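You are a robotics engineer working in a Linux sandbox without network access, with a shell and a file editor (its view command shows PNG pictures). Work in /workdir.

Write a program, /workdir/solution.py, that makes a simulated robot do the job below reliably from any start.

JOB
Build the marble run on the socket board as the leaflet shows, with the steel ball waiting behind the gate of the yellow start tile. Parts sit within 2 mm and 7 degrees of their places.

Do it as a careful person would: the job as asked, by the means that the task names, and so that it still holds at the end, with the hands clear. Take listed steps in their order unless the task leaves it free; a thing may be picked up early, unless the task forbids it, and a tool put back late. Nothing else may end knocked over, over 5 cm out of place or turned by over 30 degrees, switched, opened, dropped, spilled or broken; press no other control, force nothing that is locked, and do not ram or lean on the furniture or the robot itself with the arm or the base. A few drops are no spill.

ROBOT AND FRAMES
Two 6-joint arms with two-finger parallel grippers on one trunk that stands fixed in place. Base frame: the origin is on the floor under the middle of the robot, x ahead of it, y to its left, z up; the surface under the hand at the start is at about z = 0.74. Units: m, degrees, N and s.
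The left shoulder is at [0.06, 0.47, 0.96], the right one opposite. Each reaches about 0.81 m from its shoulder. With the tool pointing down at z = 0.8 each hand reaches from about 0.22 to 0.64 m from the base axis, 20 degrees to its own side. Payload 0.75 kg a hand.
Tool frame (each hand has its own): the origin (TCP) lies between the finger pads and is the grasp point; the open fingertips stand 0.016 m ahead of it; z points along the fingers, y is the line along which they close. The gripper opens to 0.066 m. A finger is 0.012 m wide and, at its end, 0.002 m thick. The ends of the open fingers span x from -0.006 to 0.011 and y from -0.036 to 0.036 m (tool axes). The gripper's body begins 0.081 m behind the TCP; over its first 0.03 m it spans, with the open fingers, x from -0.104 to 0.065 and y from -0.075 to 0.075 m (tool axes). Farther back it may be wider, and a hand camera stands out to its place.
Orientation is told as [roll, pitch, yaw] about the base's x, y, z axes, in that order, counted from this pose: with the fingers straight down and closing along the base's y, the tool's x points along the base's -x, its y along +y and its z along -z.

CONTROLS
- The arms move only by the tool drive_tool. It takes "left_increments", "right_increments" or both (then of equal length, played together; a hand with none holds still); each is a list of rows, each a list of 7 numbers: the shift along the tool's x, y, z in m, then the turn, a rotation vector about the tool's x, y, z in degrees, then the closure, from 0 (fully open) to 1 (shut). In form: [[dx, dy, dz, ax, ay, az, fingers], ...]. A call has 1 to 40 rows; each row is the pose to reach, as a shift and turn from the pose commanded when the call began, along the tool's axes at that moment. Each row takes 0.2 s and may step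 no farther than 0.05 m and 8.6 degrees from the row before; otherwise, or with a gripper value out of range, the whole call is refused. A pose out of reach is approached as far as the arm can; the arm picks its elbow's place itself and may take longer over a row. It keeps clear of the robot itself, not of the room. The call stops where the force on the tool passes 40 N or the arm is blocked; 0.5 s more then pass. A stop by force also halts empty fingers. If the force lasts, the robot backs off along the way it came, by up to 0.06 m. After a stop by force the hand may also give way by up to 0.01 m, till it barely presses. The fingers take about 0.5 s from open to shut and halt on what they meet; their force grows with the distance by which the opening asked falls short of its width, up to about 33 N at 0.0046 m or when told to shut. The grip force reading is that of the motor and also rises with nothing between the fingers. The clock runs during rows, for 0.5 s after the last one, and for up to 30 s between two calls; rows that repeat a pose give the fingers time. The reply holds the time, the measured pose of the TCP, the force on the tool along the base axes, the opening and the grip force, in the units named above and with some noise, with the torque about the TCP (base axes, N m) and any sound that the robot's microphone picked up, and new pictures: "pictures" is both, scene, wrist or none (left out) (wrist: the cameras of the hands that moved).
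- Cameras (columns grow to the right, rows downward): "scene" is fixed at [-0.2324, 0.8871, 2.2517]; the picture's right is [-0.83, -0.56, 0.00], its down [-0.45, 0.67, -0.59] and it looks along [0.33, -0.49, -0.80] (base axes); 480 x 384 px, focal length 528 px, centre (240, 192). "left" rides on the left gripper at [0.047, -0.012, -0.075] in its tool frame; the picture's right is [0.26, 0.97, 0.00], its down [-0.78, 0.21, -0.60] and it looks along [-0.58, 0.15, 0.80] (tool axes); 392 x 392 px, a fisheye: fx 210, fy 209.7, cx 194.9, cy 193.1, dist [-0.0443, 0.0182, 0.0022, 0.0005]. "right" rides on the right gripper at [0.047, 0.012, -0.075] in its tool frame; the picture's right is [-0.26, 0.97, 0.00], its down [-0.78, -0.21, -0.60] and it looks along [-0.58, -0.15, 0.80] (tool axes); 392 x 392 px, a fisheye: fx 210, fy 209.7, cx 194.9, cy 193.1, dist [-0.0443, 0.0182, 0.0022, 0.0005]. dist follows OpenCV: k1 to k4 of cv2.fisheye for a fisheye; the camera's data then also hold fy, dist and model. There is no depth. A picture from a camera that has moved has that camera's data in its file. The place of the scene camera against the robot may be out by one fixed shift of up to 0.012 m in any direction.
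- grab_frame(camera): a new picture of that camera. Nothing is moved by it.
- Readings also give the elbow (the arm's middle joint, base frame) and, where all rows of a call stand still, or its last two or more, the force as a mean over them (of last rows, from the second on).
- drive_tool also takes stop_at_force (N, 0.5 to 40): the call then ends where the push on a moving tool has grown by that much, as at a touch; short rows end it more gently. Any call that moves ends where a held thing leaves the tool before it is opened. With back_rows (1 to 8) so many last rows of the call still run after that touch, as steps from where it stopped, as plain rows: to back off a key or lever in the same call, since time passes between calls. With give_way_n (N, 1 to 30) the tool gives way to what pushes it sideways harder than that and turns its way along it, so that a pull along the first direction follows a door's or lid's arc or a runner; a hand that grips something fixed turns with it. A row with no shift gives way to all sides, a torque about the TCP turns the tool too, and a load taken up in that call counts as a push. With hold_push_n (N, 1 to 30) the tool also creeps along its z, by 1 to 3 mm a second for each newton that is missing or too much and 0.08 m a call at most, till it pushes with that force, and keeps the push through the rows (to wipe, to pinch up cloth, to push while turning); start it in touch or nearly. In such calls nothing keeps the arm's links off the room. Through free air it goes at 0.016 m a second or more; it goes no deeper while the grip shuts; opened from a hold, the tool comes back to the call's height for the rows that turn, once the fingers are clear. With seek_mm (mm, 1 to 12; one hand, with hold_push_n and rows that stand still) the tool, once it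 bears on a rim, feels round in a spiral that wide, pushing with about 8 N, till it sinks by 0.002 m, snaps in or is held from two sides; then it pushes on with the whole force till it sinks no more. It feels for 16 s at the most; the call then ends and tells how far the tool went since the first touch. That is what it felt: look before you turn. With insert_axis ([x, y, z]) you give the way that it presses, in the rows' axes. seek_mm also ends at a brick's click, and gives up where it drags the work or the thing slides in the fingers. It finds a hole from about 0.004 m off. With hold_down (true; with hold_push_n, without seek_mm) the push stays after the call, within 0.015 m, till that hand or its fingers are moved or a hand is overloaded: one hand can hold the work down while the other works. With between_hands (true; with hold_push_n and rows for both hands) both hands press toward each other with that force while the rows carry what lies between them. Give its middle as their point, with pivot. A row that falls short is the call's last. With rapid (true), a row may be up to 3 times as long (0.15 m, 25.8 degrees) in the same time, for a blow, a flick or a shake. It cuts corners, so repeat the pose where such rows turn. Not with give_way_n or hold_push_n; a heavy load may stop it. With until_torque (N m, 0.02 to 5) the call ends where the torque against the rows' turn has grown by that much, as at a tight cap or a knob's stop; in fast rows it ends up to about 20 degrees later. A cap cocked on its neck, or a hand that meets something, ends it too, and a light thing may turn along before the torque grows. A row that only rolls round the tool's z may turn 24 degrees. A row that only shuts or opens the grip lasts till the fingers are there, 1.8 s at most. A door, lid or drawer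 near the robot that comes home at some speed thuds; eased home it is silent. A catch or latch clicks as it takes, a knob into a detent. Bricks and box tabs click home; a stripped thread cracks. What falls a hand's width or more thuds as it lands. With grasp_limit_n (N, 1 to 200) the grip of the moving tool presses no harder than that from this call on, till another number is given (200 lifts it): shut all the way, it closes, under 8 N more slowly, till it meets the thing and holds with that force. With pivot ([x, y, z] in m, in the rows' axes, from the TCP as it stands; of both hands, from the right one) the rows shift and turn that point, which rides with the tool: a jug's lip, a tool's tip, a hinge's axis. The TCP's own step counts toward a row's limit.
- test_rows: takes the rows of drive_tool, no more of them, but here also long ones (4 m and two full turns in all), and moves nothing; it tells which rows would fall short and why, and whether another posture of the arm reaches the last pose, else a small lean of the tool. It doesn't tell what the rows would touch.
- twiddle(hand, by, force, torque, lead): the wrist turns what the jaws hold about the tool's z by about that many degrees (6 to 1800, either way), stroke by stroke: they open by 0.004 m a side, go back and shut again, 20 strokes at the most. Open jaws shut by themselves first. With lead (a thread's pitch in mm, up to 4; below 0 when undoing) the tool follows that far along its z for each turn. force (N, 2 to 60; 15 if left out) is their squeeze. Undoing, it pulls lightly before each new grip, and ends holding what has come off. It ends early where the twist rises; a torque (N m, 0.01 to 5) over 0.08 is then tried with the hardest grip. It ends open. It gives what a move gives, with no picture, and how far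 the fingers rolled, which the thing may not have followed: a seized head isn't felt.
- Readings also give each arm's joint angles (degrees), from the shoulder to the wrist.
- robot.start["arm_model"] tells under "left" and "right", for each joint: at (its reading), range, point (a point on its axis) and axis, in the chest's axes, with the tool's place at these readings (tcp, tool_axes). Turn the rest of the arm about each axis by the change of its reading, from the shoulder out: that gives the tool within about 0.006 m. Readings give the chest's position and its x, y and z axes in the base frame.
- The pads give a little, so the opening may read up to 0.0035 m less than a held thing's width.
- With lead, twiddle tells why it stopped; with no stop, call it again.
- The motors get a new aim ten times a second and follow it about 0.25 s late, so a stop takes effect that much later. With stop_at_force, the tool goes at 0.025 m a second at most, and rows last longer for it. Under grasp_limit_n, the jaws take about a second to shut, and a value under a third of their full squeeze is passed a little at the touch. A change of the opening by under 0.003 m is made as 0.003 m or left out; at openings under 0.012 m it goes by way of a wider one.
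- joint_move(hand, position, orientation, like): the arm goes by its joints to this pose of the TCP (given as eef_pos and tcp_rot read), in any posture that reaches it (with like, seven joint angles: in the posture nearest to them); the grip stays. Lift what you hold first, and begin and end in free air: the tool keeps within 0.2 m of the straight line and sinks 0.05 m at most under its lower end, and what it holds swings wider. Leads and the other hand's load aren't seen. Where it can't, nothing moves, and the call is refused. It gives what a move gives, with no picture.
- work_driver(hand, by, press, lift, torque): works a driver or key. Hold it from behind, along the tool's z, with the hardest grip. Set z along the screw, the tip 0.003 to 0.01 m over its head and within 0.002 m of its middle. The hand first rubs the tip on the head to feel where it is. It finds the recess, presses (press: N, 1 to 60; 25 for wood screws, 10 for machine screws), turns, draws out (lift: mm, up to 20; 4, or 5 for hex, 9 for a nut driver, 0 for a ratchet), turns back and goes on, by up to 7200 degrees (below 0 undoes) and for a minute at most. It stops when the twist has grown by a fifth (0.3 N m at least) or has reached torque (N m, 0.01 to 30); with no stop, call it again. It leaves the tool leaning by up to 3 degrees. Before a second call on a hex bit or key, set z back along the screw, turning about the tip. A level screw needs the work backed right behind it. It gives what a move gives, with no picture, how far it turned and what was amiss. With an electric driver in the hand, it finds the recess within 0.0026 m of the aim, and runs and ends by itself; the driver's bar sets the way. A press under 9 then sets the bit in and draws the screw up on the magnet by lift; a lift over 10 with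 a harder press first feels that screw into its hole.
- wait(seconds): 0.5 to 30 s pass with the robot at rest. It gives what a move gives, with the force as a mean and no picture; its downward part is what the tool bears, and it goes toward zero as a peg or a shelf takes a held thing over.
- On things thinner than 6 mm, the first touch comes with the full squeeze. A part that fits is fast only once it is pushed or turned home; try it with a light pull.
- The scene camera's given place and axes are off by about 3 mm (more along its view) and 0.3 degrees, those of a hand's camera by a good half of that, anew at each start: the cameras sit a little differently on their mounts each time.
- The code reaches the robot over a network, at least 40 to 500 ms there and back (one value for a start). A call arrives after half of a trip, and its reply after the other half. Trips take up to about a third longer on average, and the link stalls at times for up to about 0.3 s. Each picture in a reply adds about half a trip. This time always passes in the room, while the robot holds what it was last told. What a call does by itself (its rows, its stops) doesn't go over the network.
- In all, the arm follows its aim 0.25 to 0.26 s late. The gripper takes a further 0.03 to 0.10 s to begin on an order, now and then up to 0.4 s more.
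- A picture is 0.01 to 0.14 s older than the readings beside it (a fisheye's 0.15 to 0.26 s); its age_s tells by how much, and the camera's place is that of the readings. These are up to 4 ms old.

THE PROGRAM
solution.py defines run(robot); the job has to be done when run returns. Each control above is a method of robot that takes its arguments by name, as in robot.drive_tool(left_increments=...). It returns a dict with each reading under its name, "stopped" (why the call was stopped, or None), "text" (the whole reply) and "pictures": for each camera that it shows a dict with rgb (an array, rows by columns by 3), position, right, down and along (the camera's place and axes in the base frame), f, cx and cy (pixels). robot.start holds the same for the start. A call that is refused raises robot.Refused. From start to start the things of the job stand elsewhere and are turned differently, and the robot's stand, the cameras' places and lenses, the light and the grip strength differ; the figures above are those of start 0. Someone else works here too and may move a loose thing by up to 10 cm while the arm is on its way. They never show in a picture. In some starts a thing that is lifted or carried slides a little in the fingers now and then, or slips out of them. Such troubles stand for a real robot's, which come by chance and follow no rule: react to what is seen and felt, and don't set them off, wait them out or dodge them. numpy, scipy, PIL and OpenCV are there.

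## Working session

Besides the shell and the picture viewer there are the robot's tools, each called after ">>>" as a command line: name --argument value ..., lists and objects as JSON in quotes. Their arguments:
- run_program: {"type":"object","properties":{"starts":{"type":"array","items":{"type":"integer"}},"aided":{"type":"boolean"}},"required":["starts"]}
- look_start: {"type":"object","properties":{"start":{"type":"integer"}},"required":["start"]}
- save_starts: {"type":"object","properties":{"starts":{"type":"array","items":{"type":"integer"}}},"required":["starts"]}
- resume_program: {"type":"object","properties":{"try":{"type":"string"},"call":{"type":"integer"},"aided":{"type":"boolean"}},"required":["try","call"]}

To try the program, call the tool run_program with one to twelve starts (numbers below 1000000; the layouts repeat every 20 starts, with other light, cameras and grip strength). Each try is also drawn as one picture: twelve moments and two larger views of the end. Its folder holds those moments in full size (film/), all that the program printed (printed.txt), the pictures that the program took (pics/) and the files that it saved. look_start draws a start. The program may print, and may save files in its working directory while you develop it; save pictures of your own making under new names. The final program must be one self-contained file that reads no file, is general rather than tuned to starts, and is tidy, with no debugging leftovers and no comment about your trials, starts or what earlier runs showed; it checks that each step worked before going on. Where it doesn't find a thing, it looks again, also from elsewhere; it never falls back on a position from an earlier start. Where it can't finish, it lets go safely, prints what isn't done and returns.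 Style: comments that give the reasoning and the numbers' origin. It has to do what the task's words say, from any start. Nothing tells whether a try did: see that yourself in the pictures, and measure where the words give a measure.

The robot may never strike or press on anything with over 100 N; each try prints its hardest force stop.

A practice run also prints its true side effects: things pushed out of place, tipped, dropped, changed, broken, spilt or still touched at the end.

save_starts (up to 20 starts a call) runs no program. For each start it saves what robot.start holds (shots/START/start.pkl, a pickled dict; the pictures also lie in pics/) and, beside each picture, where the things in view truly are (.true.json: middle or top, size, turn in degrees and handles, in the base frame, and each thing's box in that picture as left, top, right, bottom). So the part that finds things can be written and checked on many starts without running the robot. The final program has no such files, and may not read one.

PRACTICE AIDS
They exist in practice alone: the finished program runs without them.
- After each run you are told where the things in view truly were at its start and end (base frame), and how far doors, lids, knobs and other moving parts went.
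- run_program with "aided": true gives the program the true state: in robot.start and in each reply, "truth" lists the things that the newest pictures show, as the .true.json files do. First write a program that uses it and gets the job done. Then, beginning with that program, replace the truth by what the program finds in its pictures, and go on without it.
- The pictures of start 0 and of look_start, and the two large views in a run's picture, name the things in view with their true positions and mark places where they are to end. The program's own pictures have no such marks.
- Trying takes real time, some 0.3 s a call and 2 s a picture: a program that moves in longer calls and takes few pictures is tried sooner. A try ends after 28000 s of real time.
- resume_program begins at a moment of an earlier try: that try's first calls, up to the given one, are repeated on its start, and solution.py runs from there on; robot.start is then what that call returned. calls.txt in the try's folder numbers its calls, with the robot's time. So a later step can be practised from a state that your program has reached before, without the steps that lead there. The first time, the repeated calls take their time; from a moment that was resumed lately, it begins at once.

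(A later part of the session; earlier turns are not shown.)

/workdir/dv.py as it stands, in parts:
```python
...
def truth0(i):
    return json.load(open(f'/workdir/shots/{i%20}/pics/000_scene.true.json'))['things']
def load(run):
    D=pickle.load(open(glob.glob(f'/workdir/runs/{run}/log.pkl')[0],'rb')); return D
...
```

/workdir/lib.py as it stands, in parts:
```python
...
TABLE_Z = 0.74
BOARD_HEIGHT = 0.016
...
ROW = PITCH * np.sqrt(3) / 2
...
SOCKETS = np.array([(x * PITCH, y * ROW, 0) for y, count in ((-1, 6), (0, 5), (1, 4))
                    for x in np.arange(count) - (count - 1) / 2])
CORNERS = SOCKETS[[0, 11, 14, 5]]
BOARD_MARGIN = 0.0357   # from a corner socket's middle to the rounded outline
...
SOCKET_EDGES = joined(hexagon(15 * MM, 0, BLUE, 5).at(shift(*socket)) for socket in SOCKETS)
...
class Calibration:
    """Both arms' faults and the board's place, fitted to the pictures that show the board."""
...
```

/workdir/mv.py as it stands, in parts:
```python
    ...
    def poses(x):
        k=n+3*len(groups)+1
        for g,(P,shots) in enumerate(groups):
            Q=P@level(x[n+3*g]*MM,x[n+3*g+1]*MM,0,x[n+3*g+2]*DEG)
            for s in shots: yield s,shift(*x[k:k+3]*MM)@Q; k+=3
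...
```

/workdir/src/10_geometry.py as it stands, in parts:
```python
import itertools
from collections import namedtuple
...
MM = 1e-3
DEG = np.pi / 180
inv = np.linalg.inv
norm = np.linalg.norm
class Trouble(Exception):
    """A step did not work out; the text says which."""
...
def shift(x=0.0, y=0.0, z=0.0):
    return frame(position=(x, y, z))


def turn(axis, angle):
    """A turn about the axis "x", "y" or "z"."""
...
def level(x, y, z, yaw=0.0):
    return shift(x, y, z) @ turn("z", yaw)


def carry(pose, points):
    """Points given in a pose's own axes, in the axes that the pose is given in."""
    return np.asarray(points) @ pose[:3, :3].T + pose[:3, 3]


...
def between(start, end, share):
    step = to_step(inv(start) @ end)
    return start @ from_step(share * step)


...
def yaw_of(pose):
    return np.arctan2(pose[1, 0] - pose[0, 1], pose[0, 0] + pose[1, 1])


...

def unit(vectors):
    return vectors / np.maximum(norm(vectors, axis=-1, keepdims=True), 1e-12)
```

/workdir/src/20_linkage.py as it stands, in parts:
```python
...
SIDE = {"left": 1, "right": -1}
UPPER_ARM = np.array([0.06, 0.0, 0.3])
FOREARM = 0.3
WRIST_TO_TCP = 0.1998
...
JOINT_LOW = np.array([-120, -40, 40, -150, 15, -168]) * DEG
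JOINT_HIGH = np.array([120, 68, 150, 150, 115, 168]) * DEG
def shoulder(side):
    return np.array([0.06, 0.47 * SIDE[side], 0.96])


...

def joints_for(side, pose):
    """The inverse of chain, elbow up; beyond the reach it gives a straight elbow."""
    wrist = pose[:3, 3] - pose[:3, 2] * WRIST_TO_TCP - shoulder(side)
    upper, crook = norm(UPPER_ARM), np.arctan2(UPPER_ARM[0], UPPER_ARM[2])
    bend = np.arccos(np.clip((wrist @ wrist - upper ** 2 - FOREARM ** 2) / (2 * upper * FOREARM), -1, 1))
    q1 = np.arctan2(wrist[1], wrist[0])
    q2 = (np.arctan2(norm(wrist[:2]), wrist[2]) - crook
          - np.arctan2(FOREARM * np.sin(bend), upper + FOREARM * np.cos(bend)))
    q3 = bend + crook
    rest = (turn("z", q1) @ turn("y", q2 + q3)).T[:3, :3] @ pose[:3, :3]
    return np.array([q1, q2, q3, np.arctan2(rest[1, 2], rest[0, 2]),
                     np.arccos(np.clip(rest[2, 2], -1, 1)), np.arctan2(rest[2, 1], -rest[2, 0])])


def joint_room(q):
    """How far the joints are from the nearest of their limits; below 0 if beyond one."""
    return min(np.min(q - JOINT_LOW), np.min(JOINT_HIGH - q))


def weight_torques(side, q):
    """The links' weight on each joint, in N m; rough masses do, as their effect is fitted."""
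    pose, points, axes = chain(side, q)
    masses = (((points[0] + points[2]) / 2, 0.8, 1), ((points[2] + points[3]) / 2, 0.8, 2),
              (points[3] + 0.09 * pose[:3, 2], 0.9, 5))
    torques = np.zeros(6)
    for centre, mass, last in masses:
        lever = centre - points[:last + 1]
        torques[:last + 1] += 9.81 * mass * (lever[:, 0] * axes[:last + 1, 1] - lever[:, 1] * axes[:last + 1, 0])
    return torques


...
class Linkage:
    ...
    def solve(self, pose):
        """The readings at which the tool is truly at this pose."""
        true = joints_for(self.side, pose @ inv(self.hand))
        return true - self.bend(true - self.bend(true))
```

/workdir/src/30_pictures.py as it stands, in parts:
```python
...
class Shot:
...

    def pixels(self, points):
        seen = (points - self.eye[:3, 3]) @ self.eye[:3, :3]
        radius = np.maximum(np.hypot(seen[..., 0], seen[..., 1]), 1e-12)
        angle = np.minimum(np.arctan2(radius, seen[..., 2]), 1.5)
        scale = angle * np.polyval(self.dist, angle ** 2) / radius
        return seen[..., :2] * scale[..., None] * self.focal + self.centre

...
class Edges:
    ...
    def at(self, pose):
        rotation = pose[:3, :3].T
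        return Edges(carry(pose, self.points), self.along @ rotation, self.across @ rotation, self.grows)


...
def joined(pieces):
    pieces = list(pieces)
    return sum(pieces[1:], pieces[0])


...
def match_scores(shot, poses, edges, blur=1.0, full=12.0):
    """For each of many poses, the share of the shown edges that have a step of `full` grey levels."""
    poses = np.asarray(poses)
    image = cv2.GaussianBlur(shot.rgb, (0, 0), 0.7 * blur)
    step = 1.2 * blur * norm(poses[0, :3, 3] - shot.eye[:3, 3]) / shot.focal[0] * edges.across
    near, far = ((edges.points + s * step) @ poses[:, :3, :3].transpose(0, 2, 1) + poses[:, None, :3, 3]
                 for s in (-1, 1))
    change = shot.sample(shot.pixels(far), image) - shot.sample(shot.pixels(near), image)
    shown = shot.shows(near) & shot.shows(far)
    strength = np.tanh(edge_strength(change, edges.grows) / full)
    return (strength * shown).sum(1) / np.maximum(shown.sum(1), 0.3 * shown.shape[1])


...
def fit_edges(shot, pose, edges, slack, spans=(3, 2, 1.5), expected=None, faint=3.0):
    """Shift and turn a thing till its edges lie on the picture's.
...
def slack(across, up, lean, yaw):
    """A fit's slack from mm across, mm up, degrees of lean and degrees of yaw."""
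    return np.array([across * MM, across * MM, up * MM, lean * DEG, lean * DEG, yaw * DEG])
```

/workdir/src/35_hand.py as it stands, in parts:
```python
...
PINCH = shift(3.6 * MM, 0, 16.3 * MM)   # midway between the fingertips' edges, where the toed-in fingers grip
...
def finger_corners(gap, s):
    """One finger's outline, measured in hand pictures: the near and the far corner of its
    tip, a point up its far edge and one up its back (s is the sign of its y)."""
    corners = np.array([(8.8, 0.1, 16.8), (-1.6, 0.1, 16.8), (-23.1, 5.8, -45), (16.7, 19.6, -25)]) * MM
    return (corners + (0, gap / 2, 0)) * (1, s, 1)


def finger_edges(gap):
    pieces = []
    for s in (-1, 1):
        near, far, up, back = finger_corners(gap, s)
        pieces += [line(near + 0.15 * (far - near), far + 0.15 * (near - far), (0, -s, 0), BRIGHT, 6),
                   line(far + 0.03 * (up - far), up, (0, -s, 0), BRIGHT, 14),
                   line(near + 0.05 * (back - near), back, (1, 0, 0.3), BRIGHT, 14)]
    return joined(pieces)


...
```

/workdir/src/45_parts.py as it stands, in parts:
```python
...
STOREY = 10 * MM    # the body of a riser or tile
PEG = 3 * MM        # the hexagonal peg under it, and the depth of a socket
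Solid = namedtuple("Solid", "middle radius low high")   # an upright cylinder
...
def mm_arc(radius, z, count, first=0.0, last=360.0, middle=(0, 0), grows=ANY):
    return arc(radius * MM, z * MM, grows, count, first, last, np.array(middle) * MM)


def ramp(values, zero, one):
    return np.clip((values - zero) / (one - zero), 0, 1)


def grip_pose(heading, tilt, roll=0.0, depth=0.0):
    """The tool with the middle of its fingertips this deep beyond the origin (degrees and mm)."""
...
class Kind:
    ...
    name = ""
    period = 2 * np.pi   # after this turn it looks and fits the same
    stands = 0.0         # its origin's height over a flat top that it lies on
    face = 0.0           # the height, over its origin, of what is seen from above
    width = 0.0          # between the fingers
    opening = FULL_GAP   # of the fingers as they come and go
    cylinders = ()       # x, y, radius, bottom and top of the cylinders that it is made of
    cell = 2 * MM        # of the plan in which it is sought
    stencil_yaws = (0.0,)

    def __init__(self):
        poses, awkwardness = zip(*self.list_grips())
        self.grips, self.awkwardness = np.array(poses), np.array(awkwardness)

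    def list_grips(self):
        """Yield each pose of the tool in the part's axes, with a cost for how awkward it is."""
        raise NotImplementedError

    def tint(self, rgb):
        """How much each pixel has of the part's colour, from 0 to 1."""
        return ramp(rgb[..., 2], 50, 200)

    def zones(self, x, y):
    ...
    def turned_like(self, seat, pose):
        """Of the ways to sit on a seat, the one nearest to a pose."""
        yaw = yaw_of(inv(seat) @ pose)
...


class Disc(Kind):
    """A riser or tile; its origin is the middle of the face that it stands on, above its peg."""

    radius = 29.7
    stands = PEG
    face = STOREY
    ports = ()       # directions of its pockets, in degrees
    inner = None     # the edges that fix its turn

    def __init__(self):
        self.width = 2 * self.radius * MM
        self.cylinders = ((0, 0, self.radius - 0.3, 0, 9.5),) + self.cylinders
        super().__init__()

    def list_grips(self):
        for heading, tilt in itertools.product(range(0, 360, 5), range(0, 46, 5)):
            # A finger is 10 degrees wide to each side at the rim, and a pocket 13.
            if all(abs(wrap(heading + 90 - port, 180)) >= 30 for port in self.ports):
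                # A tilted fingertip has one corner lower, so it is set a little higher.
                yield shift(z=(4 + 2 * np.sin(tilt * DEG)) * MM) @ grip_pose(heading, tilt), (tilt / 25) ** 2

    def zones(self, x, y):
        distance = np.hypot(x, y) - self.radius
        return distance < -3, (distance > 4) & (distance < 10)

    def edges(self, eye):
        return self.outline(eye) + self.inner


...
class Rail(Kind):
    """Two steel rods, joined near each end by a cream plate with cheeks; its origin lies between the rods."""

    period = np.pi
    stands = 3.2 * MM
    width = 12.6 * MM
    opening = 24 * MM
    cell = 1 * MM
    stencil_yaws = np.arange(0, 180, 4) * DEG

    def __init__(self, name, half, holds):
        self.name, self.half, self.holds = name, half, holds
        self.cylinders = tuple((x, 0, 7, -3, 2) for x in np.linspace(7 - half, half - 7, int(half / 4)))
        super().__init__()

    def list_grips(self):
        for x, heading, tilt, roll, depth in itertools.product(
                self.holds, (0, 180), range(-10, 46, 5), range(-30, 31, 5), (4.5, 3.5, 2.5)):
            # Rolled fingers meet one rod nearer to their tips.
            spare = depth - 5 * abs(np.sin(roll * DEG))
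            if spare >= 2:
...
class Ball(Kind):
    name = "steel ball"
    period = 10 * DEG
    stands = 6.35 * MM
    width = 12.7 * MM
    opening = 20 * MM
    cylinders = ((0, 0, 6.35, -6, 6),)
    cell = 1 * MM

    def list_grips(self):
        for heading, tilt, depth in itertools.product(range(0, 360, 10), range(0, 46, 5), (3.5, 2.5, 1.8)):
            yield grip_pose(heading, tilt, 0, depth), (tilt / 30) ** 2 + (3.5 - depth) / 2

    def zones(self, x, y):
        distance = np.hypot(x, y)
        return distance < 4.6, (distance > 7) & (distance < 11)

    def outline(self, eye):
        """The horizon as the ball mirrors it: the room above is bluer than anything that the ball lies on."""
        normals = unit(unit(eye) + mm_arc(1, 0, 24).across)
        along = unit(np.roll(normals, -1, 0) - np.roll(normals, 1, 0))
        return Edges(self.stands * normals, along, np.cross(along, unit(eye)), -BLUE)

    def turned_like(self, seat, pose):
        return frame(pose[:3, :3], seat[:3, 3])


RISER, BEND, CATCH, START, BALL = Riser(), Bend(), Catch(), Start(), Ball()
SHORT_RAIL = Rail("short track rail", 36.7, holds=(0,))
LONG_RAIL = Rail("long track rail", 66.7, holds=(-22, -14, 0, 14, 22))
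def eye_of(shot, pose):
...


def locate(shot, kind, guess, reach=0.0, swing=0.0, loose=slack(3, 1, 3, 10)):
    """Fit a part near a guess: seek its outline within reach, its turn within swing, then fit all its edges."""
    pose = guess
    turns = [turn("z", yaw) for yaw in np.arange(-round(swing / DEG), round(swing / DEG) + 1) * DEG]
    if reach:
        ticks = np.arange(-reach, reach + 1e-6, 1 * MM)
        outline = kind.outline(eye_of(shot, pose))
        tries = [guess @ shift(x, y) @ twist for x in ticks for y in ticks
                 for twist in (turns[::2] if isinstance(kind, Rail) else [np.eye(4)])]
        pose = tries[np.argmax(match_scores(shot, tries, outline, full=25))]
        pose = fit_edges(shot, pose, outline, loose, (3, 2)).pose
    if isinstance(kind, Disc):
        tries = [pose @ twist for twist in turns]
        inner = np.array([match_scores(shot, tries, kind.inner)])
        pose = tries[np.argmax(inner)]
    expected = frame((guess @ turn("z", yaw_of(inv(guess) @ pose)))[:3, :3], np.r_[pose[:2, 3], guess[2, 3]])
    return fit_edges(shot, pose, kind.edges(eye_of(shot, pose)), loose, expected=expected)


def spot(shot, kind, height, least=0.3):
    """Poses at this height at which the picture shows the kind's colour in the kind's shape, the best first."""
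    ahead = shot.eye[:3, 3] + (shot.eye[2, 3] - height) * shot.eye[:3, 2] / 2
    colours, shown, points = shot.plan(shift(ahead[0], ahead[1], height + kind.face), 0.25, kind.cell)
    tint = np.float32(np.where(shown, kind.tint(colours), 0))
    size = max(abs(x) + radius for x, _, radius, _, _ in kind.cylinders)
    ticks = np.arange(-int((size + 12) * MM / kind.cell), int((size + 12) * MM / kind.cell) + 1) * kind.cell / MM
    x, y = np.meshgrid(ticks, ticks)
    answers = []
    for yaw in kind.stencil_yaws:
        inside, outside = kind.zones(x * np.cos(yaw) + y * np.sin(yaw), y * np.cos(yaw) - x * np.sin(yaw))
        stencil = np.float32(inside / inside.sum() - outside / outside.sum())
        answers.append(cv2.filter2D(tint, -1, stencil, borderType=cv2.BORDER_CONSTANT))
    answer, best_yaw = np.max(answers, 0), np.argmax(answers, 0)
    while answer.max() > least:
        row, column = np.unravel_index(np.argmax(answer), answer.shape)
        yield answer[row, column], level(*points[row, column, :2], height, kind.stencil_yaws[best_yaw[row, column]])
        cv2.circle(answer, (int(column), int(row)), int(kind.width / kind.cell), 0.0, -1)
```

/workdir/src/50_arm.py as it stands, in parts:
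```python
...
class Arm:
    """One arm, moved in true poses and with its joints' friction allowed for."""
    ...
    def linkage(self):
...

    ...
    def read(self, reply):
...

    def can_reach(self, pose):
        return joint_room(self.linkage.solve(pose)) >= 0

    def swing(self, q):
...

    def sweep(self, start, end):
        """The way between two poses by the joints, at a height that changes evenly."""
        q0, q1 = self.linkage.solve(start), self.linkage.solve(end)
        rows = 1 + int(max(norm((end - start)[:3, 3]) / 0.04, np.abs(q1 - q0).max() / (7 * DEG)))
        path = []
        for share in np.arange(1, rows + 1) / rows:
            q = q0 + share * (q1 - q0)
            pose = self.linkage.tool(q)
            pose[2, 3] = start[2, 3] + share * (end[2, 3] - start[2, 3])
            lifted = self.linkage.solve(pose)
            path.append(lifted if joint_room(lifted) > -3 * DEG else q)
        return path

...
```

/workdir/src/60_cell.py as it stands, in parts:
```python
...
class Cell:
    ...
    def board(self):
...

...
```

View /workdir/v/a.png

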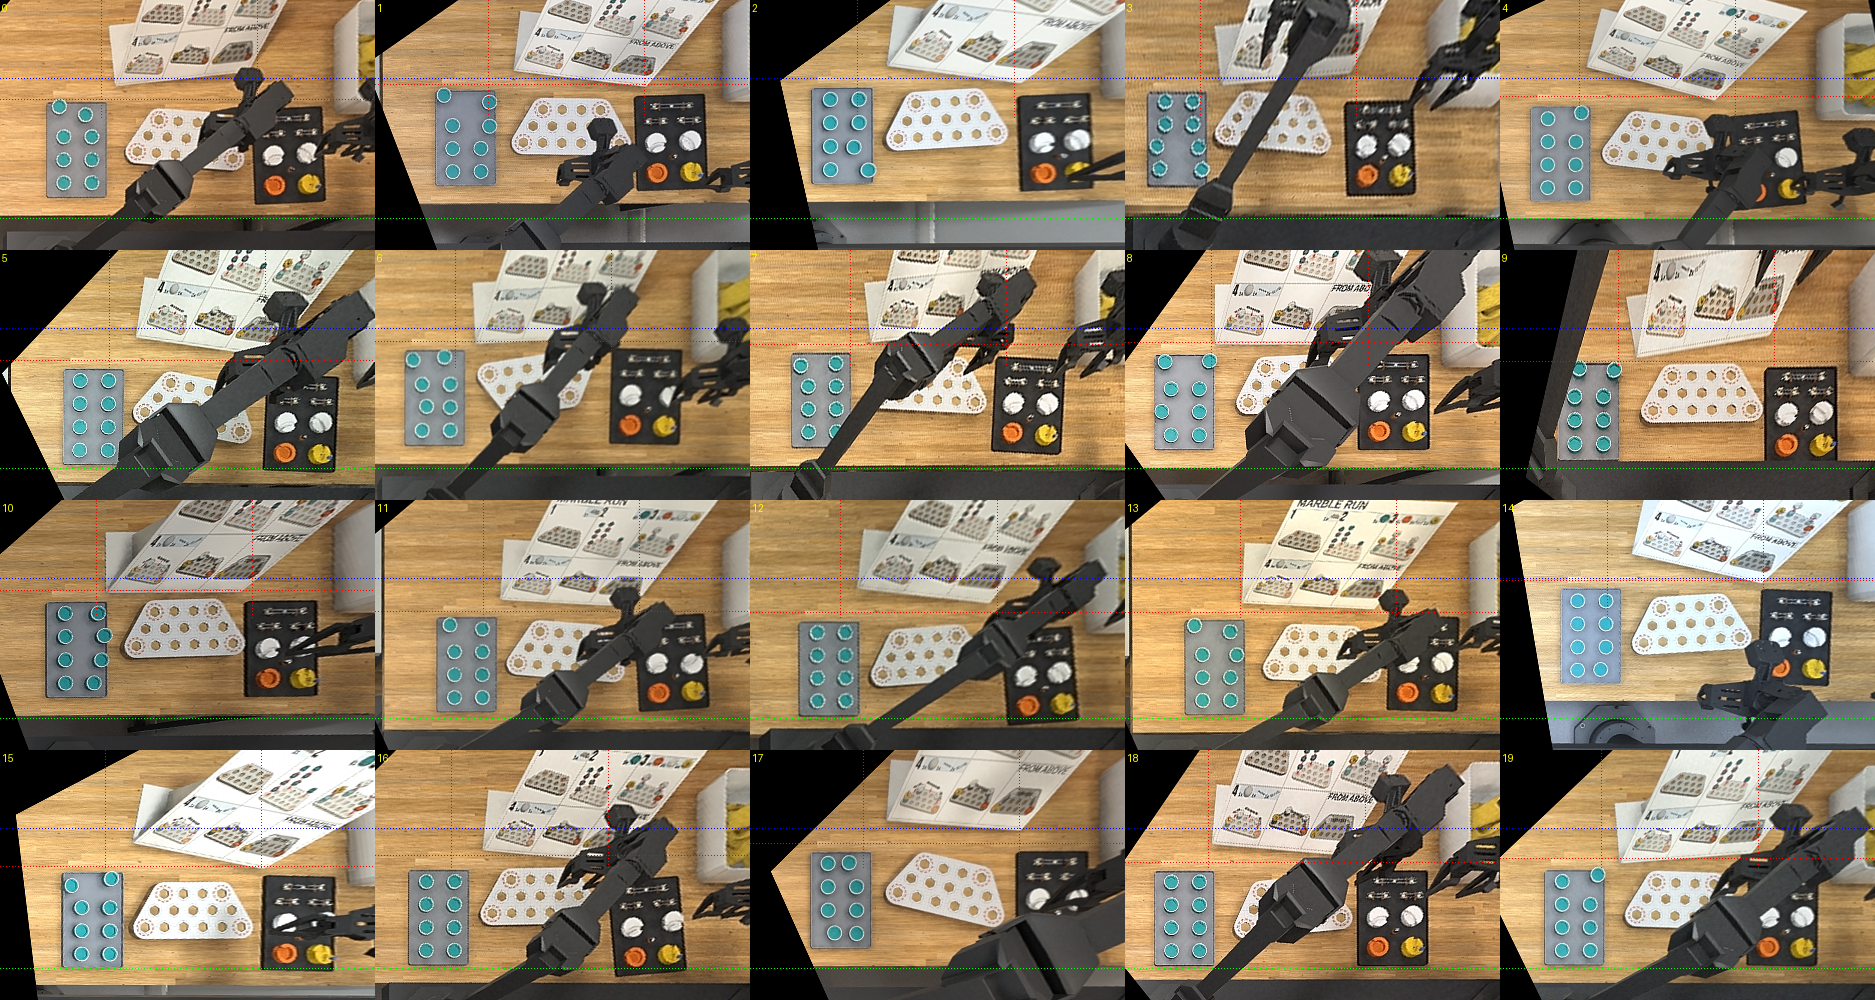

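```bash
cd /workdir; cp src/60_cell.py old/60_cell_v1.py; rm src/60_cell.py; python3 - <<'E'
p='/workdir/src/20_linkage.py'; s=open(p).read()
a=s.index('def joints_for'); b=s.index('def weight_torques')
s=s[:a]+'''def joints_for(side, pose):
    """The inverse of chain for one pose or many, elbow up; beyond the reach it gives a straight elbow."""
    x, y, z = (pose[..., :3, 3] - pose[..., :3, 2] * WRIST_TO_TCP - shoulder(side)).T
    upper, crook = norm(UPPER_ARM), np.arctan2(UPPER_ARM[0], UPPER_ARM[2])
    bend = np.arccos(np.clip((x * x + y * y + z * z - upper ** 2 - FOREARM ** 2) / (2 * upper * FOREARM), -1, 1))
    q1 = np.arctan2(y, x)
    q2 = np.arctan2(np.hypot(x, y), z) - crook - np.arctan2(FOREARM * np.sin(bend), upper + FOREARM * np.cos(bend))
    q3 = bend + crook
    rest = Rotation.from_euler("yz", -np.array([q2 + q3, q1]).T[..., ::1]).as_matrix()
    rest = Rotation.from_euler("zy", -np.array([q1, q2 + q3]).T).as_matrix() @ pose[..., :3, :3]
    return np.array([q1, q2, q3, np.arctan2(rest[..., 1, 2], rest[..., 0, 2]),
                     np.arccos(np.clip(rest[..., 2, 2], -1, 1)), np.arctan2(rest[..., 2, 1], -rest[..., 2, 0])]).T


def joint_room(q):
    """How far each joint is from the nearer of its limits; below 0 if beyond it."""
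    return np.minimum(q - JOINT_LOW, JOINT_HIGH - q)


'''.replace('''    rest = Rotation.from_euler("yz", -np.array([q2 + q3, q1]).T[..., ::1]).as_matrix()
''','')+s[b:]
open(p,'w').write(s)

p='/workdir/src/10_geometry.py'; s=open(p).read()
s=s.replace('''def unit(vectors):''','''def angle_between(a, b):
    """The turn from one pose to another, or to each of many."""
    return np.arccos(np.clip(((a[:3, :3] * b[..., :3, :3]).sum((-1, -2)) - 1) / 2, -1, 1))


def ramp(values, zero, one):
    return np.clip((values - zero) / (one - zero), 0, 1)


def unit(vectors):''')
s=s.replace('''    """Points given in a pose's own axes, in the axes that the pose is given in."""
    return np.asarray(points) @ pose[:3, :3].T + pose[:3, 3]''','''    """Points given in a pose's own axes, in the axes that the pose is given in; for one pose or many."""
    origin = pose[:3, 3] if pose.ndim == 2 else pose[:, None, :3, 3]
    return np.asarray(points) @ np.swapaxes(pose[..., :3, :3], -1, -2) + origin''')
open(p,'w').write(s)

p='/workdir/src/30_pictures.py'; s=open(p).read()
s=s.replace('''    near, far = ((edges.points + s * step) @ poses[:, :3, :3].transpose(0, 2, 1) + poses[:, None, :3, 3]
                 for s in (-1, 1))''','''    near, far = carry(poses, edges.points - step), carry(poses, edges.points + step)''')
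open(p,'w').write(s)

p='/workdir/src/45_parts.py'; s=open(p).read()
s=s.replace('''def ramp(values, zero, one):
    return np.clip((values - zero) / (one - zero), 0, 1)


''','')
s=s.replace('''        inner = np.array([match_scores(shot, tries, kind.inner)])
        pose = tries[np.argmax(inner)]''','''        pose = tries[np.argmax(match_scores(shot, tries, kind.inner))]''')
s=s.replace('''def spot(shot, kind, height, least=0.3):''','''def spot(shot, kind, height):''').replace('answer.max() > least','answer.max() > kind.contrast').replace('yield answer[row, column], level(','yield level(')
s=s.replace('''    stencil_yaws = (0.0,)
''','''    stencil_yaws = (0.0,)
    contrast = 0.3       # the least difference of its tint between it and its surroundings
    sure = 0.8           # the least share of its edges that a true sighting matches
    drop = 2.5 * MM      # how far over its seat it is let go
    guided = PEG         # below this height over its seat it can touch the seat's sides
    within = np.array([0.5 * MM, 1.5 * DEG, 1.0 * DEG])   # how well it is lined up: place, lean and yaw
''')
s=s.replace('''    face = STOREY
''','''    face = STOREY
    contrast = 0.6
    sure = 0.6
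''')
s=s.replace('''    stencil_yaws = np.arange(0, 180, 4) * DEG

''','''    stencil_yaws = np.arange(0, 180, 4) * DEG
    drop = 5 * MM
    guided = 7.5 * MM

''')
s=s.replace('''        self.cylinders = tuple((x, 0, 7''','''        self.within = np.array([0.4 * MM, 1.0 * DEG, 0.4 / half])
        self.cylinders = tuple((x, 0, 7''')
s=s.replace('''    cylinders = ((0, 0, 6.35, -6, 6),)
    cell = 1 * MM
''','''    cylinders = ((0, 0, 6.35, -6, 6),)
    cell = 1 * MM
    contrast = 0.4
    sure = 0.9
    drop = guided = 5.5 * MM
    within = np.array([0.8 * MM, 5 * DEG, 5 * DEG])
''')
open(p,'w').write(s)

p='/workdir/src/35_hand.py'; s=open(p).read()
s=s.replace('''def finger_edges(gap):''','''def hand_points(gap):
    """Points on the outside of the fingers and of the gripper's body."""
    points = []
    for s in (-1, 1):
        near, far, up, back = finger_corners(gap, s)
        outer = np.array([0, s, 0]) * MM
        for tip, root in ((near + 2 * outer, back), (far + 2 * outer, up + 20 * outer), (near, back - 16 * outer), (far, up)):
            points += [tip + share * (root - tip) for share in (0, 0.12, 0.3, 0.6, 1)]
    body = itertools.product(np.linspace(-104, 65, 7), np.linspace(-75, 75, 7))
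    return np.array(points + [np.array([x, y, -81]) * MM for x, y in body if x in (-104, 65) or abs(y) == 75])


def finger_edges(gap):''')
open(p,'w').write(s)

p='/workdir/src/50_arm.py'; s=open(p).read()
s=s.replace('''    def can_reach(self, pose):
        return joint_room(self.linkage.solve(pose)) >= 0
''','''    def can_reach(self, pose, spare=0.0):
        return joint_room(self.linkage.solve(pose)).min() >= spare

    def strain(self, poses):
        """A cost for each of many poses that grows toward the joints' limits; infinite close to them."""
        usual = self.linkage.bend(np.array([0, 45, 70, 0, 50, 0]) * DEG)
        room = joint_room(joints_for(self.side, poses) - usual)
        return np.where(room.min(1) > 3 * DEG, 2 * (ramp(room, 15 * DEG, 0) ** 2).sum(1), np.inf)
''')
s=s.replace('if joint_room(lifted) > -3 * DEG','if joint_room(lifted).min() > -3 * DEG')
s=s.replace('''    def sweep(self, start, end):''','''    def sweep(self, start, end, speed=0.2):''').replace('''norm((end - start)[:3, 3]) / 0.04,''','''norm((end - start)[:3, 3]) / (0.2 * speed),''')
open(p,'w').write(s)
E
cat > src/55_site.py <<'E'
# --------------------------------------------------------------------------
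# The run as the leaflet shows it, and what is known to stand where
# --------------------------------------------------------------------------

TRAY_Z = TABLE_Z + 4 * MM
SUPPORT_Z = TABLE_Z + 14.5 * MM   # the middle of a rail on its supports
POST_Z = TABLE_Z + 22 * MM        # the middle of the ball on its post

# The corners of the board in the ball's order: risers, tile, and the tile's turn that points its pockets along the run.
TOWERS = ((4, START, 60), (3, BEND, 180), (1, BEND, 120), (0, CATCH, -60))


class Step:
    """One part of the run: its kind, and the earlier steps that it rests on."""

    def __init__(self, name, kind, rests_on=(), nominal=None):
        self.name, self.kind, self.rests_on, self.nominal = name, kind, rests_on, nominal
        self.pose = None   # in the board's axes, once it has been seen in its place

    def seat(self):
        """Where it belongs, in the board's axes, going by how the parts under it came to lie."""
        under = [step.pose for step in self.rests_on]
        if self.kind is BALL:
            return under[0] @ shift(-12 * MM, 0, 15 * MM)
        if isinstance(self.kind, Rail):
            # The rods' ends lie on the pockets' floors, 3.8 mm up and 26.7 mm from each tile's middle.
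            ends = []
            for step, other in zip(self.rests_on, under[::-1]):
                pockets = [carry(step.pose @ turn("z", port * DEG), (26.7 * MM, 0, 3.8 * MM)) for port in step.kind.ports]
                ends.append(min(pockets, key=lambda pocket: norm(pocket - other[:3, 3])))
            x, y, z = ends[1] - ends[0]
            return level(*np.mean(ends, 0), np.arctan2(y, x)) @ turn("y", -np.arctan2(z, np.hypot(x, y)))
        if not under:
            return self.nominal
        # Each socket has some play; aiming halfway back to the true line keeps a tower from drifting.
        return between(self.nominal, shift(z=STOREY) @ RISER.turned_like(under[0], self.nominal), 0.5)


def leaflet_steps(board):
    """Risers, tiles, rails, ball; within each the far ones first, so that the hand need not reach over them."""
    def remoteness(step):
        spot = carry(board, np.mean([s.nominal[:3, 3] for s in step.rests_on], 0) if step.nominal is None
                     else step.nominal[:3, 3])
        return -round(min(norm((spot - shoulder(side))[:2]) for side in SIDE), 3)

    risers, tiles = [], []
    for number, (corner, (count, kind, yaw)) in enumerate(zip(CORNERS, TOWERS), 1):
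        under = ()
        for storey in range(count):
            risers.append(Step(f"riser {storey + 1} of tower {number}", RISER, under, level(*corner[:2], storey * STOREY)))
            under = (risers[-1],)
        tiles.append(Step(f"the {kind.name} of tower {number}", kind, under, level(*corner[:2], count * STOREY, yaw * DEG)))
    rails = [Step(f"the rail from tower {k + 1} to {k + 2}", kind, tiles[k:k + 2])
             for k, kind in enumerate((SHORT_RAIL, LONG_RAIL, SHORT_RAIL))]
    ball = Step("the ball behind the gate", BALL, tiles[:1])
    return [step for group in (risers, tiles, rails) for step in sorted(group, key=remoteness)] + [ball]


class Part:
    """A part that is not built in."""

    def __init__(self, kind, pose):
        self.kind, self.pose = kind, pose


class Site:
    """The board, the run on it so far, and the loose parts."""

    def __init__(self, board):
        self.board = board
        self.steps = leaflet_steps(board)
        self.loose = []

    def built(self):
        return [step for step in self.steps if step.pose is not None]

    def solids(self, but=None):
        things = [(part.kind, part.pose) for part in self.loose if part is not but]
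        things += [(step.kind, self.board @ step.pose) for step in self.built()]
        return [solid for kind, pose in things for solid in kind.solids(pose)]

    def is_clear(self, points, beside, above, but=None, floor=TABLE_Z):
        """For each set of points (sets, points, 3): whether all keep their distance from everything."""
        sockets = carry(self.board, SOCKETS)
        x, y, z = np.moveaxis(points, -1, 0)
        z = z - above
        # The leaflet is about as wide as 0.5 m, stands 4 cm or more behind the board and leans back by 17 degrees.
        leaflet = sockets[:, 0].max() + BOARD_MARGIN + 0.04 + 0.3 * (z - TABLE_Z)
        clear = (z > floor) & ((x < leaflet) | (np.abs(y - self.board[1, 3]) > 0.26))
        for middle, radius, _, high in [Solid(p[:2], BOARD_MARGIN, TABLE_Z, p[2]) for p in sockets] + self.solids(but):
            clear &= (z > high) | ((x - middle[0]) ** 2 + (y - middle[1]) ** 2 > (radius + beside) ** 2)
        return clear.all(1)

    def hand_is_clear(self, tools, gap, but=None, floor=TABLE_Z):
        """The fingertips may just touch what they stand over; the farther from them, the more room is kept."""
        points = hand_points(gap)
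        room = ramp(PINCH[2, 3] - points[:, 2], 0, 60 * MM)
        return self.is_clear(carry(tools, points), (3 + 7 * room) * MM, (-0.7 + 9 * room) * MM, but, floor)

    def track_board(self, shot, near, but=None):
        """Fit the board and what is built on it to a picture, truest at a point of the board's axes.

        This follows the board as it gets nudged, and takes out what the calibration has left.
        """
        covered = [under for step in self.built() if isinstance(step.kind, Disc) for under in step.rests_on]
        anchor = shift(*near)
        edges = joined([SOCKET_EDGES] + [step.kind.edges(eye_of(shot, self.board @ step.pose)).at(step.pose)
                                         for step in self.built() if isinstance(step.kind, Disc) and step not in covered])
        edges = edges.at(inv(anchor))
        guess = self.board @ anchor
        guess = level(*guess[:3, 3], yaw_of(guess))
        view = shot.behind(self.solids(but))
        fit = fit_edges(view, guess, edges[norm(edges.points, axis=1) < 0.17], slack(3, 0.7, 0.15, 0.7), (6, 4, 3, 2, 1.5))
        if fit.shown >= 20:
            if fit.matched < 0.5 * fit.shown:
                raise Trouble("the board is not where it was")
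            self.board = fit.pose @ inv(anchor)
        return fit

    def scan(self, shot):
        """Add the loose parts that a picture from high up shows; large ones first, as they have bits like small ones."""
        for kind, height in ((RISER, TRAY_Z + PEG), (START, TRAY_Z + PEG), (CATCH, TRAY_Z + PEG), (BEND, TRAY_Z + PEG),
                             (LONG_RAIL, SUPPORT_Z), (SHORT_RAIL, SUPPORT_Z), (BALL, POST_Z)):
            if self.missing(kind) <= 0:
                continue
            for guess in itertools.islice(spot(shot, kind, height), 12):
                if self.missing(kind) <= 0:
                    break
                if any(norm(guess[:2, 3] - solid.middle) < solid.radius + 9 * MM for solid in self.solids()):
                    continue
                swing = kind.period / 2 if isinstance(kind, Disc) else 4 * DEG
                fit = locate(shot, kind, guess, 3 * MM, swing, slack(3, 0.1, 0.1, 0.1) if kind is BALL else slack(3, 2, 2, 10))
                if fit.matched >= kind.sure * len(kind.edges(eye_of(shot, guess)).points):
                    self.loose.append(Part(kind, fit.pose))

    def missing(self, kind):
        """How many more parts of a kind the run needs than are known."""
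        needed = sum(step.kind is kind and step.pose is None for step in self.steps)
        return needed - sum(part.kind is kind for part in self.loose)


E
python3 - <<'E'
p='/workdir/src/30_pictures.py'; s=open(p).read()
s=s.replace('''    def pixels(self, points):''','''    def behind(self, solids):
        """The same shot, with more upright cylinders in the way."""
        shot = copy.copy(self)
        shot.blocks = self.blocks + list(solids)
        return shot

    def pixels(self, points):''')
open(p,'w').write(s)
p='/workdir/src/10_geometry.py'; s=open(p).read()
s=s.replace('import itertools','import copy\nimport itertools')
open(p,'w').write(s)
E
cat > src/60_plan.py <<'E'
# --------------------------------------------------------------------------
# Choosing a part, an arm and a grip
# --------------------------------------------------------------------------

HOVER = 22 * MM      # the hand looks from this far over where it grips
RELAY_COST = 5.0     # as bad as holding a part with the tool tilted by 40 degrees, twice

# One carry: goal is where the part is to lie, and final tells its seat from a place in between.
Leg = namedtuple("Leg", "cost part arm grip goal final")


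class Planner:
    """Neither arm reaches everything, so a part may have to be put down for the other arm, or for another grip."""

    def __init__(self, site, arms):
        self.site, self.arms = site, arms

    def costs(self, arm, kind, pose, but=None):
        """The cost of each of a kind's grips on a part at this pose."""
        tools = pose @ kind.grips
        cost = np.maximum(arm.strain(tools), arm.strain(shift(z=HOVER) @ tools)) + kind.awkwardness / 2
        able = np.isfinite(cost)
        if able.any():
            floor = min(pose[2, 3] - kind.stands, TRAY_Z)
            cost[able] += np.where(self.site.hand_is_clear(tools[able], kind.opening, but, floor), 0, np.inf)
        return cost

    def relay_places(self, kind, but):
        """Free places on the table in front of the board; for the ball, which would roll away there, free sockets."""
        site = self.site
        if kind is BALL:
            spots = carry(site.board, SOCKETS - (0, 0, PEG))
        else:
            toward_robot = -np.sign(site.board[0, 1])
            spots = carry(site.board, [(x, toward_robot * (ROW + BOARD_MARGIN + 0.055), -BOARD_HEIGHT)
                                       for x in (-0.08, 0, 0.08)])
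        size = kind.size * MM + 15 * MM
        for x, y, z in spots:
            if all(norm((x, y) - solid.middle) > solid.radius + size for solid in site.solids(but)):
                for yaw in np.arange(0, 360, 30) * DEG:
                    place = level(x, y, z + kind.stands, yaw)
                    if kind is BALL or site.is_clear(carry(place, kind.hull)[None], 5 * MM, -1 * MM, but)[0]:
                        yield place

    def best_leg(self, parts, seat):
        """The cheapest first carry that brings one of the parts toward a seat."""
        kind = parts[0].kind
        but = parts[0] if len(parts) == 1 else None
        goals = [seat @ turn("z", yaw) for yaw in np.arange(0, 2 * np.pi - 1e-6, kind.period)]
        at_goal = {arm: np.array([self.costs(arm, kind, shift(z=kind.drop) @ goal, but) for goal in goals])
                   for arm in self.arms}
        # A small cost for turning the hand keeps the choice from wavering between two looks.
        at_part = {(part, arm): self.costs(arm, kind, part.pose, part) + 0.3 * angle_between(arm.tool, part.pose @ kind.grips)
                   for part in parts for arm in self.arms}

        def legs(places, at_place, final, onward=0.0):
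            for (part, arm), first in at_part.items():
                total = first + at_place[arm] + onward
                place, grip = np.unravel_index(np.argmin(total), total.shape)
                yield Leg(total[place, grip], part, arm, kind.grips[grip], places[place], final)

        options = list(legs(goals, at_goal, True))
        places = list(self.relay_places(kind, but)) if min(leg.cost for leg in options) > RELAY_COST else []
        if places:
            lying = {arm: np.array([self.costs(arm, kind, place, but) for place in places]) for arm in self.arms}
            onward = np.min([(lying[arm] + at_goal[arm].min(0)).min(1) for arm in self.arms], 0)
            if kind is BALL:
                # It is let go a little over the socket, and how it is turned there doesn't matter.
                lying = {arm: np.array([self.costs(arm, kind, shift(z=PEG) @ place, but) for place in places])
                         for arm in self.arms}
            options += legs(places, lying, False, RELAY_COST + onward[:, None])
        best = min(options, key=lambda leg: leg.cost)
        if not np.isfinite(best.cost):
            raise Trouble(f"no arm can take the {kind.name} to its place")
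        return best


E
python3 - <<'E'
p='/workdir/src/45_parts.py'; s=open(p).read()
s=s.replace('''        self.grips, self.awkwardness = np.array(poses), np.array(awkwardness)
''','''        self.grips, self.awkwardness = np.array(poses), np.array(awkwardness)
        self.size = max(np.hypot(x, y) + radius for x, y, radius, _, _ in self.cylinders)
        # Points around its underside, to keep it off things while it is carried.
        self.hull = np.concatenate([mm_arc(radius, -self.stands / MM, int(radius / 2) + 1, middle=(x, y)).points
                                    for x, y, radius, _, _ in self.cylinders])
''')
s=s.replace('''    size = max(abs(x) + radius for x, _, radius, _, _ in kind.cylinders)
    ticks = np.arange(-int((size + 12) * MM / kind.cell), int((size + 12) * MM / kind.cell) + 1) * kind.cell / MM
''','''    cells = int((kind.size + 12) * MM / kind.cell)
    ticks = np.arange(-cells, cells + 1) * kind.cell / MM
''')
open(p,'w').write(s)
E
./build.sh; cat > t2.py <<'E'
from dv import *
import geo,time
class R: pass
def setup(i):
    r=R(); r.start=geo.load(i); cal=Calibration(); T=truth0(i); b=T[0]
    arms=[Arm(r,s,cal) for s in SIDE]; site=Site(level(*b['centre'][:2],.756,b['yaw']*DEG))
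    K={'riser':(RISER,.747),'bend':(BEND,.747),'orange':(CATCH,.747),'yellow':(START,.747),'short':(SHORT_RAIL,.7545),'long':(LONG_RAIL,.7545)}
    for t in T[1:]:
        for n,(k,z) in K.items():
            if n in t['name']: site.loose.append(Part(k,level(*t['centre'][:2],z,t['yaw']*DEG)))
    tiles=[p.pose[:3,3] for p in site.loose if isinstance(p.kind,Tile)]
    site.loose.append(Part(BALL,shift(*np.mean(tiles,0)[:2],POST_Z)))
    return site,arms
def desc(leg):
    g=leg.grip@PINCH; z=-g[:3,2]; y=g[:3,1]; tilt=np.degrees(np.arccos(np.clip(z[2],-1,1))); roll=np.degrees(np.arcsin(abs(y[2])))
    return f"{leg.arm.side[0].upper()}{tilt:.0f}"+(f"/{roll:.0f}" if roll>1 else '')+(f"({leg.cost:.0f})" if leg.cost>4 else '')
if __name__=='__main__':
  for i in map(int,sys.argv[1:]):
    site,arms=setup(i); P=Planner(site,arms); out=[]; t0=time.time()
    for step in site.steps:
        parts=[p for p in site.loose if p.kind is step.kind]; o=[]
        if not parts: o.append('none')
        for _ in range(3 if parts else 0):
            try: leg=P.best_leg(parts,site.board@step.seat())
            except Trouble as e: o.append('FAIL'); break
            o.append(desc(leg)); leg.part.pose=leg.goal; parts=[leg.part]
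            if leg.final: site.loose.remove(leg.part); break
        step.pose=step.seat(); n=step.name.split(); out.append((step.kind.name.split()[0][:2]+(n[-1] if n[-1].isdigit() else ''))+':'+'>'.join(o))
    print(i,'%.0fs'%(time.time()-t0),' '.join(out))
E
(python3 t2.py 0 1 2 3 4 5 6 7 8 9 > /tmp/a.txt 2>&1 &) ; python3 t2.py 10 11 12 13 14 15 16 17 18 19 > /tmp/b.txt 2>&1; sleep 5; cat /tmp/a.txt /tmp/b.txt
```

```text
0 4s te3:L45(5) te2:L15 te2:L15 te2:L15 te1:L0 te1:L0 te1:L0 te1:L0 wh3:R20 wh2:R0(5)>L15 or4:R0 ye1:R0(5)>L10 lo3:R31/10 sh4:R0 sh2:R0(8)>L10 st:R25(6)>L0
1 4s te2:L30 te2:L30 te2:L30 te3:L0(6)>R25 te1:L0 te1:L0 te1:L0 te1:L10 wh2:R0(7)>L30 wh3:R25 ye1:R5(5)>L10 or4:R0 lo3:R33/15(5) sh2:FAIL sh4:R0 st:R25(7)>L20
2 4s te3:L0(7)>R30 te2:L25 te2:L25 te2:L25 te1:L0 te1:L0 te1:L0 te1:L0 wh3:R30 wh2:R10(7)>L25 or4:R0 ye1:R10(6)>L10 lo3:FAIL sh4:R10 sh2:FAIL st:R30(8)>L20
3 5s te3:L40 te2:L15 te2:L15 te2:L15 te1:L0 te1:L0 te1:L0 te1:L5 wh3:R45(6) wh2:R15(6)>L15 or4:R15 ye1:R20(6)>L0 sh4:R25 lo3:FAIL sh2:FAIL st:R30(8)>L20
4 5s te3:L30 te2:L5 te2:L5 te2:L5 te1:L0 te1:L0 te1:L0 te1:L5 wh3:R30 wh2:R5(5)>L5 or4:R0 ye1:R5(5)>L0 lo3:FAIL sh4:R10 sh2:R10(8)>L0 st:R15(6)>L10
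5 2s te2:L10 te2:L10 te2:L10 te3:L40 te1:L0 te1:L0 te1:L0 te1:L0 wh2:R0(5)>L10 wh3:R0 ye1:R0(6)>L0 or4:R0 lo3:R15 sh2:R0(8)>L5 sh4:R0 st:R45(5)
6 3s te1:L0(7)>R30 te1:L45(6) te1:L45(5) te1:L45(5) te2:L15 te2:L20 te2:L15 te3:L0 ye1:R40(6) wh2:R15 or4:R0(5)>L5 wh3:R0(5)>L5 sh2:R22/10 lo3:R41/10 sh4:R5(8)>L5 st:R30
7 4s te3:L0(6)>R20 te2:L15 te2:L15 te2:L15 te1:L0 te1:L0 te1:L0 te1:L0 wh3:R20 wh2:R0(5)>L15 or4:R0 ye1:R0(5)>L10 lo3:R36/10 sh4:R0 sh2:R0(8)>L10 st:R30(7)>L0
8 5s te3:L40 te2:L10 te2:L10 te2:L10 te1:L0 te1:L0 te1:L0 te1:L0 wh3:R35 wh2:R0(5)>L10 or4:R5 ye1:R0(5)>L10 lo3:FAIL sh4:R10 sh2:R0(8)>L10 st:R25(7)>L10
9 2s te2:L15 te2:L15 te2:L15 te3:L5(5)>R5 te1:L0 te1:L0 te1:L0 te1:L0 wh2:R40 wh3:R0 ye1:R40 or4:R0 lo3:R20 sh2:R0(8)>L5 sh4:R0 st:R35
10 5s te3:L0(7)>R30 te2:L15 te2:L15 te2:L15 te1:L0 te1:L0 te1:L0 te1:L0 wh3:R30 wh2:R0(5)>L15 or4:R0 ye1:R0(5)>L15 lo3:FAIL sh4:R5 sh2:R10(8)>L10 st:R20(7)>L15
11 2s te2:L10 te2:L10 te2:L10 te3:L40(4) te1:L0 te1:L0 te1:L0 te1:L0 wh2:R0(5)>L10 wh3:R5 ye1:R0(5)>L0 or4:R0 lo3:R20 sh2:R0(7)>L5 sh4:R0 st:R45
12 4s te3:L30 te2:L0 te2:L0 te2:L0 te1:L0 te1:L0 te1:L0 te1:L0 wh3:R20 wh2:R0(5)>L5 or4:R0 ye1:R0(5)>L5 lo3:R31/10 sh4:R0 sh2:R0(7)>L5 st:R10(5)>L0
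13 2s te2:L10 te2:L10 te2:L10 te3:L0(5)>R5 te1:L0 te1:L0 te1:L0 te1:L0 wh2:R40 wh3:R0 ye1:R40(4) or4:R0 lo3:R20 sh2:R0(7)>L5 sh4:R0 st:R40
14 5s te3:L0(7)>R30 te2:L25 te2:L25 te2:L25 te1:L0 te1:L0 te1:L0 te1:L0 wh3:R30 wh2:R10(6)>L25 or4:R0 ye1:R5(5)>L10 lo3:FAIL sh4:R10 sh2:FAIL st:R30(8)>L15
15 2s te3:L40 te2:L0 te2:L0 te2:L0 te1:L0 te1:L0 te1:L0 te1:L20 wh3:R10 wh2:R0(5)>L0 or4:R0 ye1:R0(5)>L0 lo3:R21/5 sh4:R0 sh2:R0(7)>L0 st:R40
16 5s te3:L25 te2:L0 te2:L0 te2:L0 te1:L0 te1:L0 te1:L0 te1:L0 wh3:R30 or4:R0 wh2:R5(5)>L5 ye1:R0(5)>L0 sh4:R10 lo3:R5(9)>L10 sh2:R5(7)>L0 st:R15(6)>L10
17 4s te2:L25 te2:L25 te2:L25 te3:L0(5)>R10 te1:L0 te1:L0 te1:L0 te1:L0 wh2:R0(6)>L25 wh3:R10 ye1:R0(5)>L10 or4:R0 lo3:R20 sh2:FAIL sh4:R0 st:R20(6)>L10
18 4s te3:L25 te2:L0 te2:L0 te2:L0 te1:L0 te1:L0 te1:L0 te1:L0 wh3:R25 or4:R0 wh2:R0(5)>L0 ye1:R0(5)>L0 sh4:R0 lo3:R33/15(4) sh2:R0(7)>L0 st:R15(5)>L0
19 4s te3:L40 te2:L10 te2:L5 te2:L5 te1:L0 te1:L0 te1:L10 te1:L0 wh3:R15 wh2:R0(5)>L10 or4:R0 ye1:R0(5)>L0 lo3:R25/5 sh4:R0 sh2:R5(7)>L0 st:R20(6)>L0
```

```bash
cd /workdir; cat > t3.py <<'E'
from t2 import *
def gd(kind,c):
    out=[]
    for k in np.argsort(c)[:4]:
        if not np.isfinite(c[k]): break
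        g=kind.grips[k]@PINCH; z=-g[:3,2]; y=g[:3,1]
        out.append('x%.0f z(%.0f,%.0f) c%.1f'%(g[0,3]*1e3,np.degrees(np.arcsin(-z[0])),np.degrees(np.arcsin(-z[1])),c[k]))
    return f'{np.isfinite(c).sum()}: '+'; '.join(out)
for i in map(int,sys.argv[1:]):
    site,arms=setup(i); P=Planner(site,arms)
    for s in site.steps[:12]: s.pose=s.seat()
    site.loose=[p for p in site.loose if not isinstance(p.kind,Disc)]
    for s in site.steps[12:15]:
        if '3 to 4' in s.name: continue
        seat=shift(z=.005)@site.board@s.seat(); print(i,s.name,st(seat)[:3])
        for a in arms:
            t=seat@s.kind.grips; r=a.strain(t)
            if np.isfinite(r).any(): print('  ',a.side,'reach',gd(s.kind,r+s.kind.awkwardness/2),'\n      clear',gd(s.kind,P.costs(a,s.kind,seat)))
        if s.kind is LONG_RAIL:
            p=[p for p in site.loose if p.kind is s.kind][0]; print('   source',st(p.pose)[[0,1,5]],gd(s.kind,P.costs(arms[1],s.kind,p.pose,p)))
E
python3 t3.py 2 3 4 10
```

```text
2 the rail from tower 2 to 3 [607.89   7.72 784.8 ]
   left reach 12: x-19 z(40,23) c4.3; x-19 z(45,17) c4.3; x-19 z(45,21) c4.4; x-19 z(35,24) c4.5 
      clear 2: x3 z(45,21) c5.4; x3 z(40,23) c5.9
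   right reach 15: x20 z(-25,27) c4.3; x20 z(-30,26) c4.3; x12 z(-30,26) c4.4; x19 z(-35,20) c4.5 
      clear 8: x20 z(-25,27) c4.3; x12 z(-30,26) c4.4; x20 z(-30,21) c4.5; x12 z(-25,27) c4.5
   source [ 597. -346.  -88.] 1565: x0 z(0,0) c0.0; x0 z(0,0) c0.0; x-0 z(-5,0) c0.0; x-0 z(-5,0) c0.0
2 the rail from tower 1 to 2 [549.72 124.84 799.8 ]
   left reach 143: x2 z(20,0) c0.2; x2 z(25,0) c0.3; x2 z(20,-5) c0.4; x2 z(20,5) c0.4 
      clear 140: x2 z(20,0) c0.2; x2 z(25,0) c0.3; x2 z(20,-5) c0.4; x2 z(20,5) c0.5
3 the rail from tower 2 to 3 [608.76 105.47 784.8 ]
   left reach 169: x-12 z(25,18) c2.0; x-12 z(30,17) c2.0; x-20 z(25,18) c2.0; x2 z(30,17) c2.1 
      clear 144: x-12 z(25,18) c2.0; x-12 z(30,17) c2.0; x-20 z(25,18) c2.0; x2 z(30,17) c2.1
   source [ 598. -238.  -89.] 973: x-1 z(-10,5) c0.3; x-0 z(-5,5) c0.3; x-1 z(-10,5) c0.3; x-0 z(-5,5) c0.3
3 the rail from tower 1 to 2 [567.46 229.54 799.8 ]
   left reach 182: x1 z(10,0) c0.1; x1 z(15,0) c0.1; x1 z(10,5) c0.2; x2 z(20,0) c0.2 
      clear 182: x1 z(10,0) c0.1; x1 z(15,0) c0.1; x1 z(10,5) c0.2; x2 z(20,0) c0.2
4 the rail from tower 2 to 3 [546.68  91.57 784.8 ]
   left reach 580: x-12 z(20,9) c0.8; x-12 z(25,5) c0.8; x-12 z(30,4) c0.8; x2 z(25,9) c0.8 
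      clear 546: x-12 z(20,9) c0.8; x-12 z(30,4) c0.8; x-12 z(25,5) c0.8; x2 z(25,9) c0.8
   right reach 8: x19 z(-35,16) c4.2; x19 z(-40,15) c4.2; x19 z(-45,14) c4.3; x20 z(-30,21) c4.7 
      clear 4: x19 z(-35,16) c4.2; x20 z(-30,21) c4.7; x20 z(-25,27) c5.4; x12 z(-30,26) c5.8
   source [ 554. -230.  -84.] 1570: x0 z(0,0) c0.0; x0 z(0,0) c0.0; x-0 z(-5,0) c0.0; x-0 z(-5,0) c0.0
4 the rail from tower 1 to 2 [507.54 216.34 799.8 ]
   left reach 243: x0 z(0,0) c0.0; x0 z(5,0) c0.0; x1 z(10,0) c0.1; x1 z(15,0) c0.1 
      clear 230: x0 z(0,0) c0.0; x0 z(5,0) c0.0; x1 z(10,0) c0.1; x1 z(15,0) c0.1
10 the rail from tower 2 to 3 [571.95  41.91 784.8 ]
   left reach 152: x-11 z(35,12) c1.8; x-19 z(40,8) c1.8; x-19 z(35,12) c1.8; x-11 z(40,11) c1.9 
      clear 129: x-11 z(35,12) c1.8; x-19 z(40,8) c1.8; x-19 z(35,12) c1.8; x-11 z(40,11) c1.9
   right reach 40: x20 z(-30,21) c3.5; x19 z(-35,16) c3.5; x19 z(-40,15) c3.6; x20 z(-25,23) c3.6 
      clear 21: x20 z(-30,21) c3.5; x19 z(-35,16) c3.5; x20 z(-25,23) c3.6; x12 z(-30,21) c3.6
   source [ 571. -278.  -90.] 1614: x0 z(0,0) c0.0; x0 z(0,0) c0.0; x-0 z(-5,0) c0.0; x-0 z(-5,0) c0.0
10 the rail from tower 1 to 2 [517.91 160.98 799.8 ]
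   left reach 192: x1 z(10,0) c0.1; x1 z(15,0) c0.1; x1 z(10,-5) c0.2; x1 z(10,5) c0.2 
      clear 189: x1 z(10,0) c0.1; x1 z(15,0) c0.1; x1 z(10,5) c0.2; x1 z(10,-5) c0.2
```

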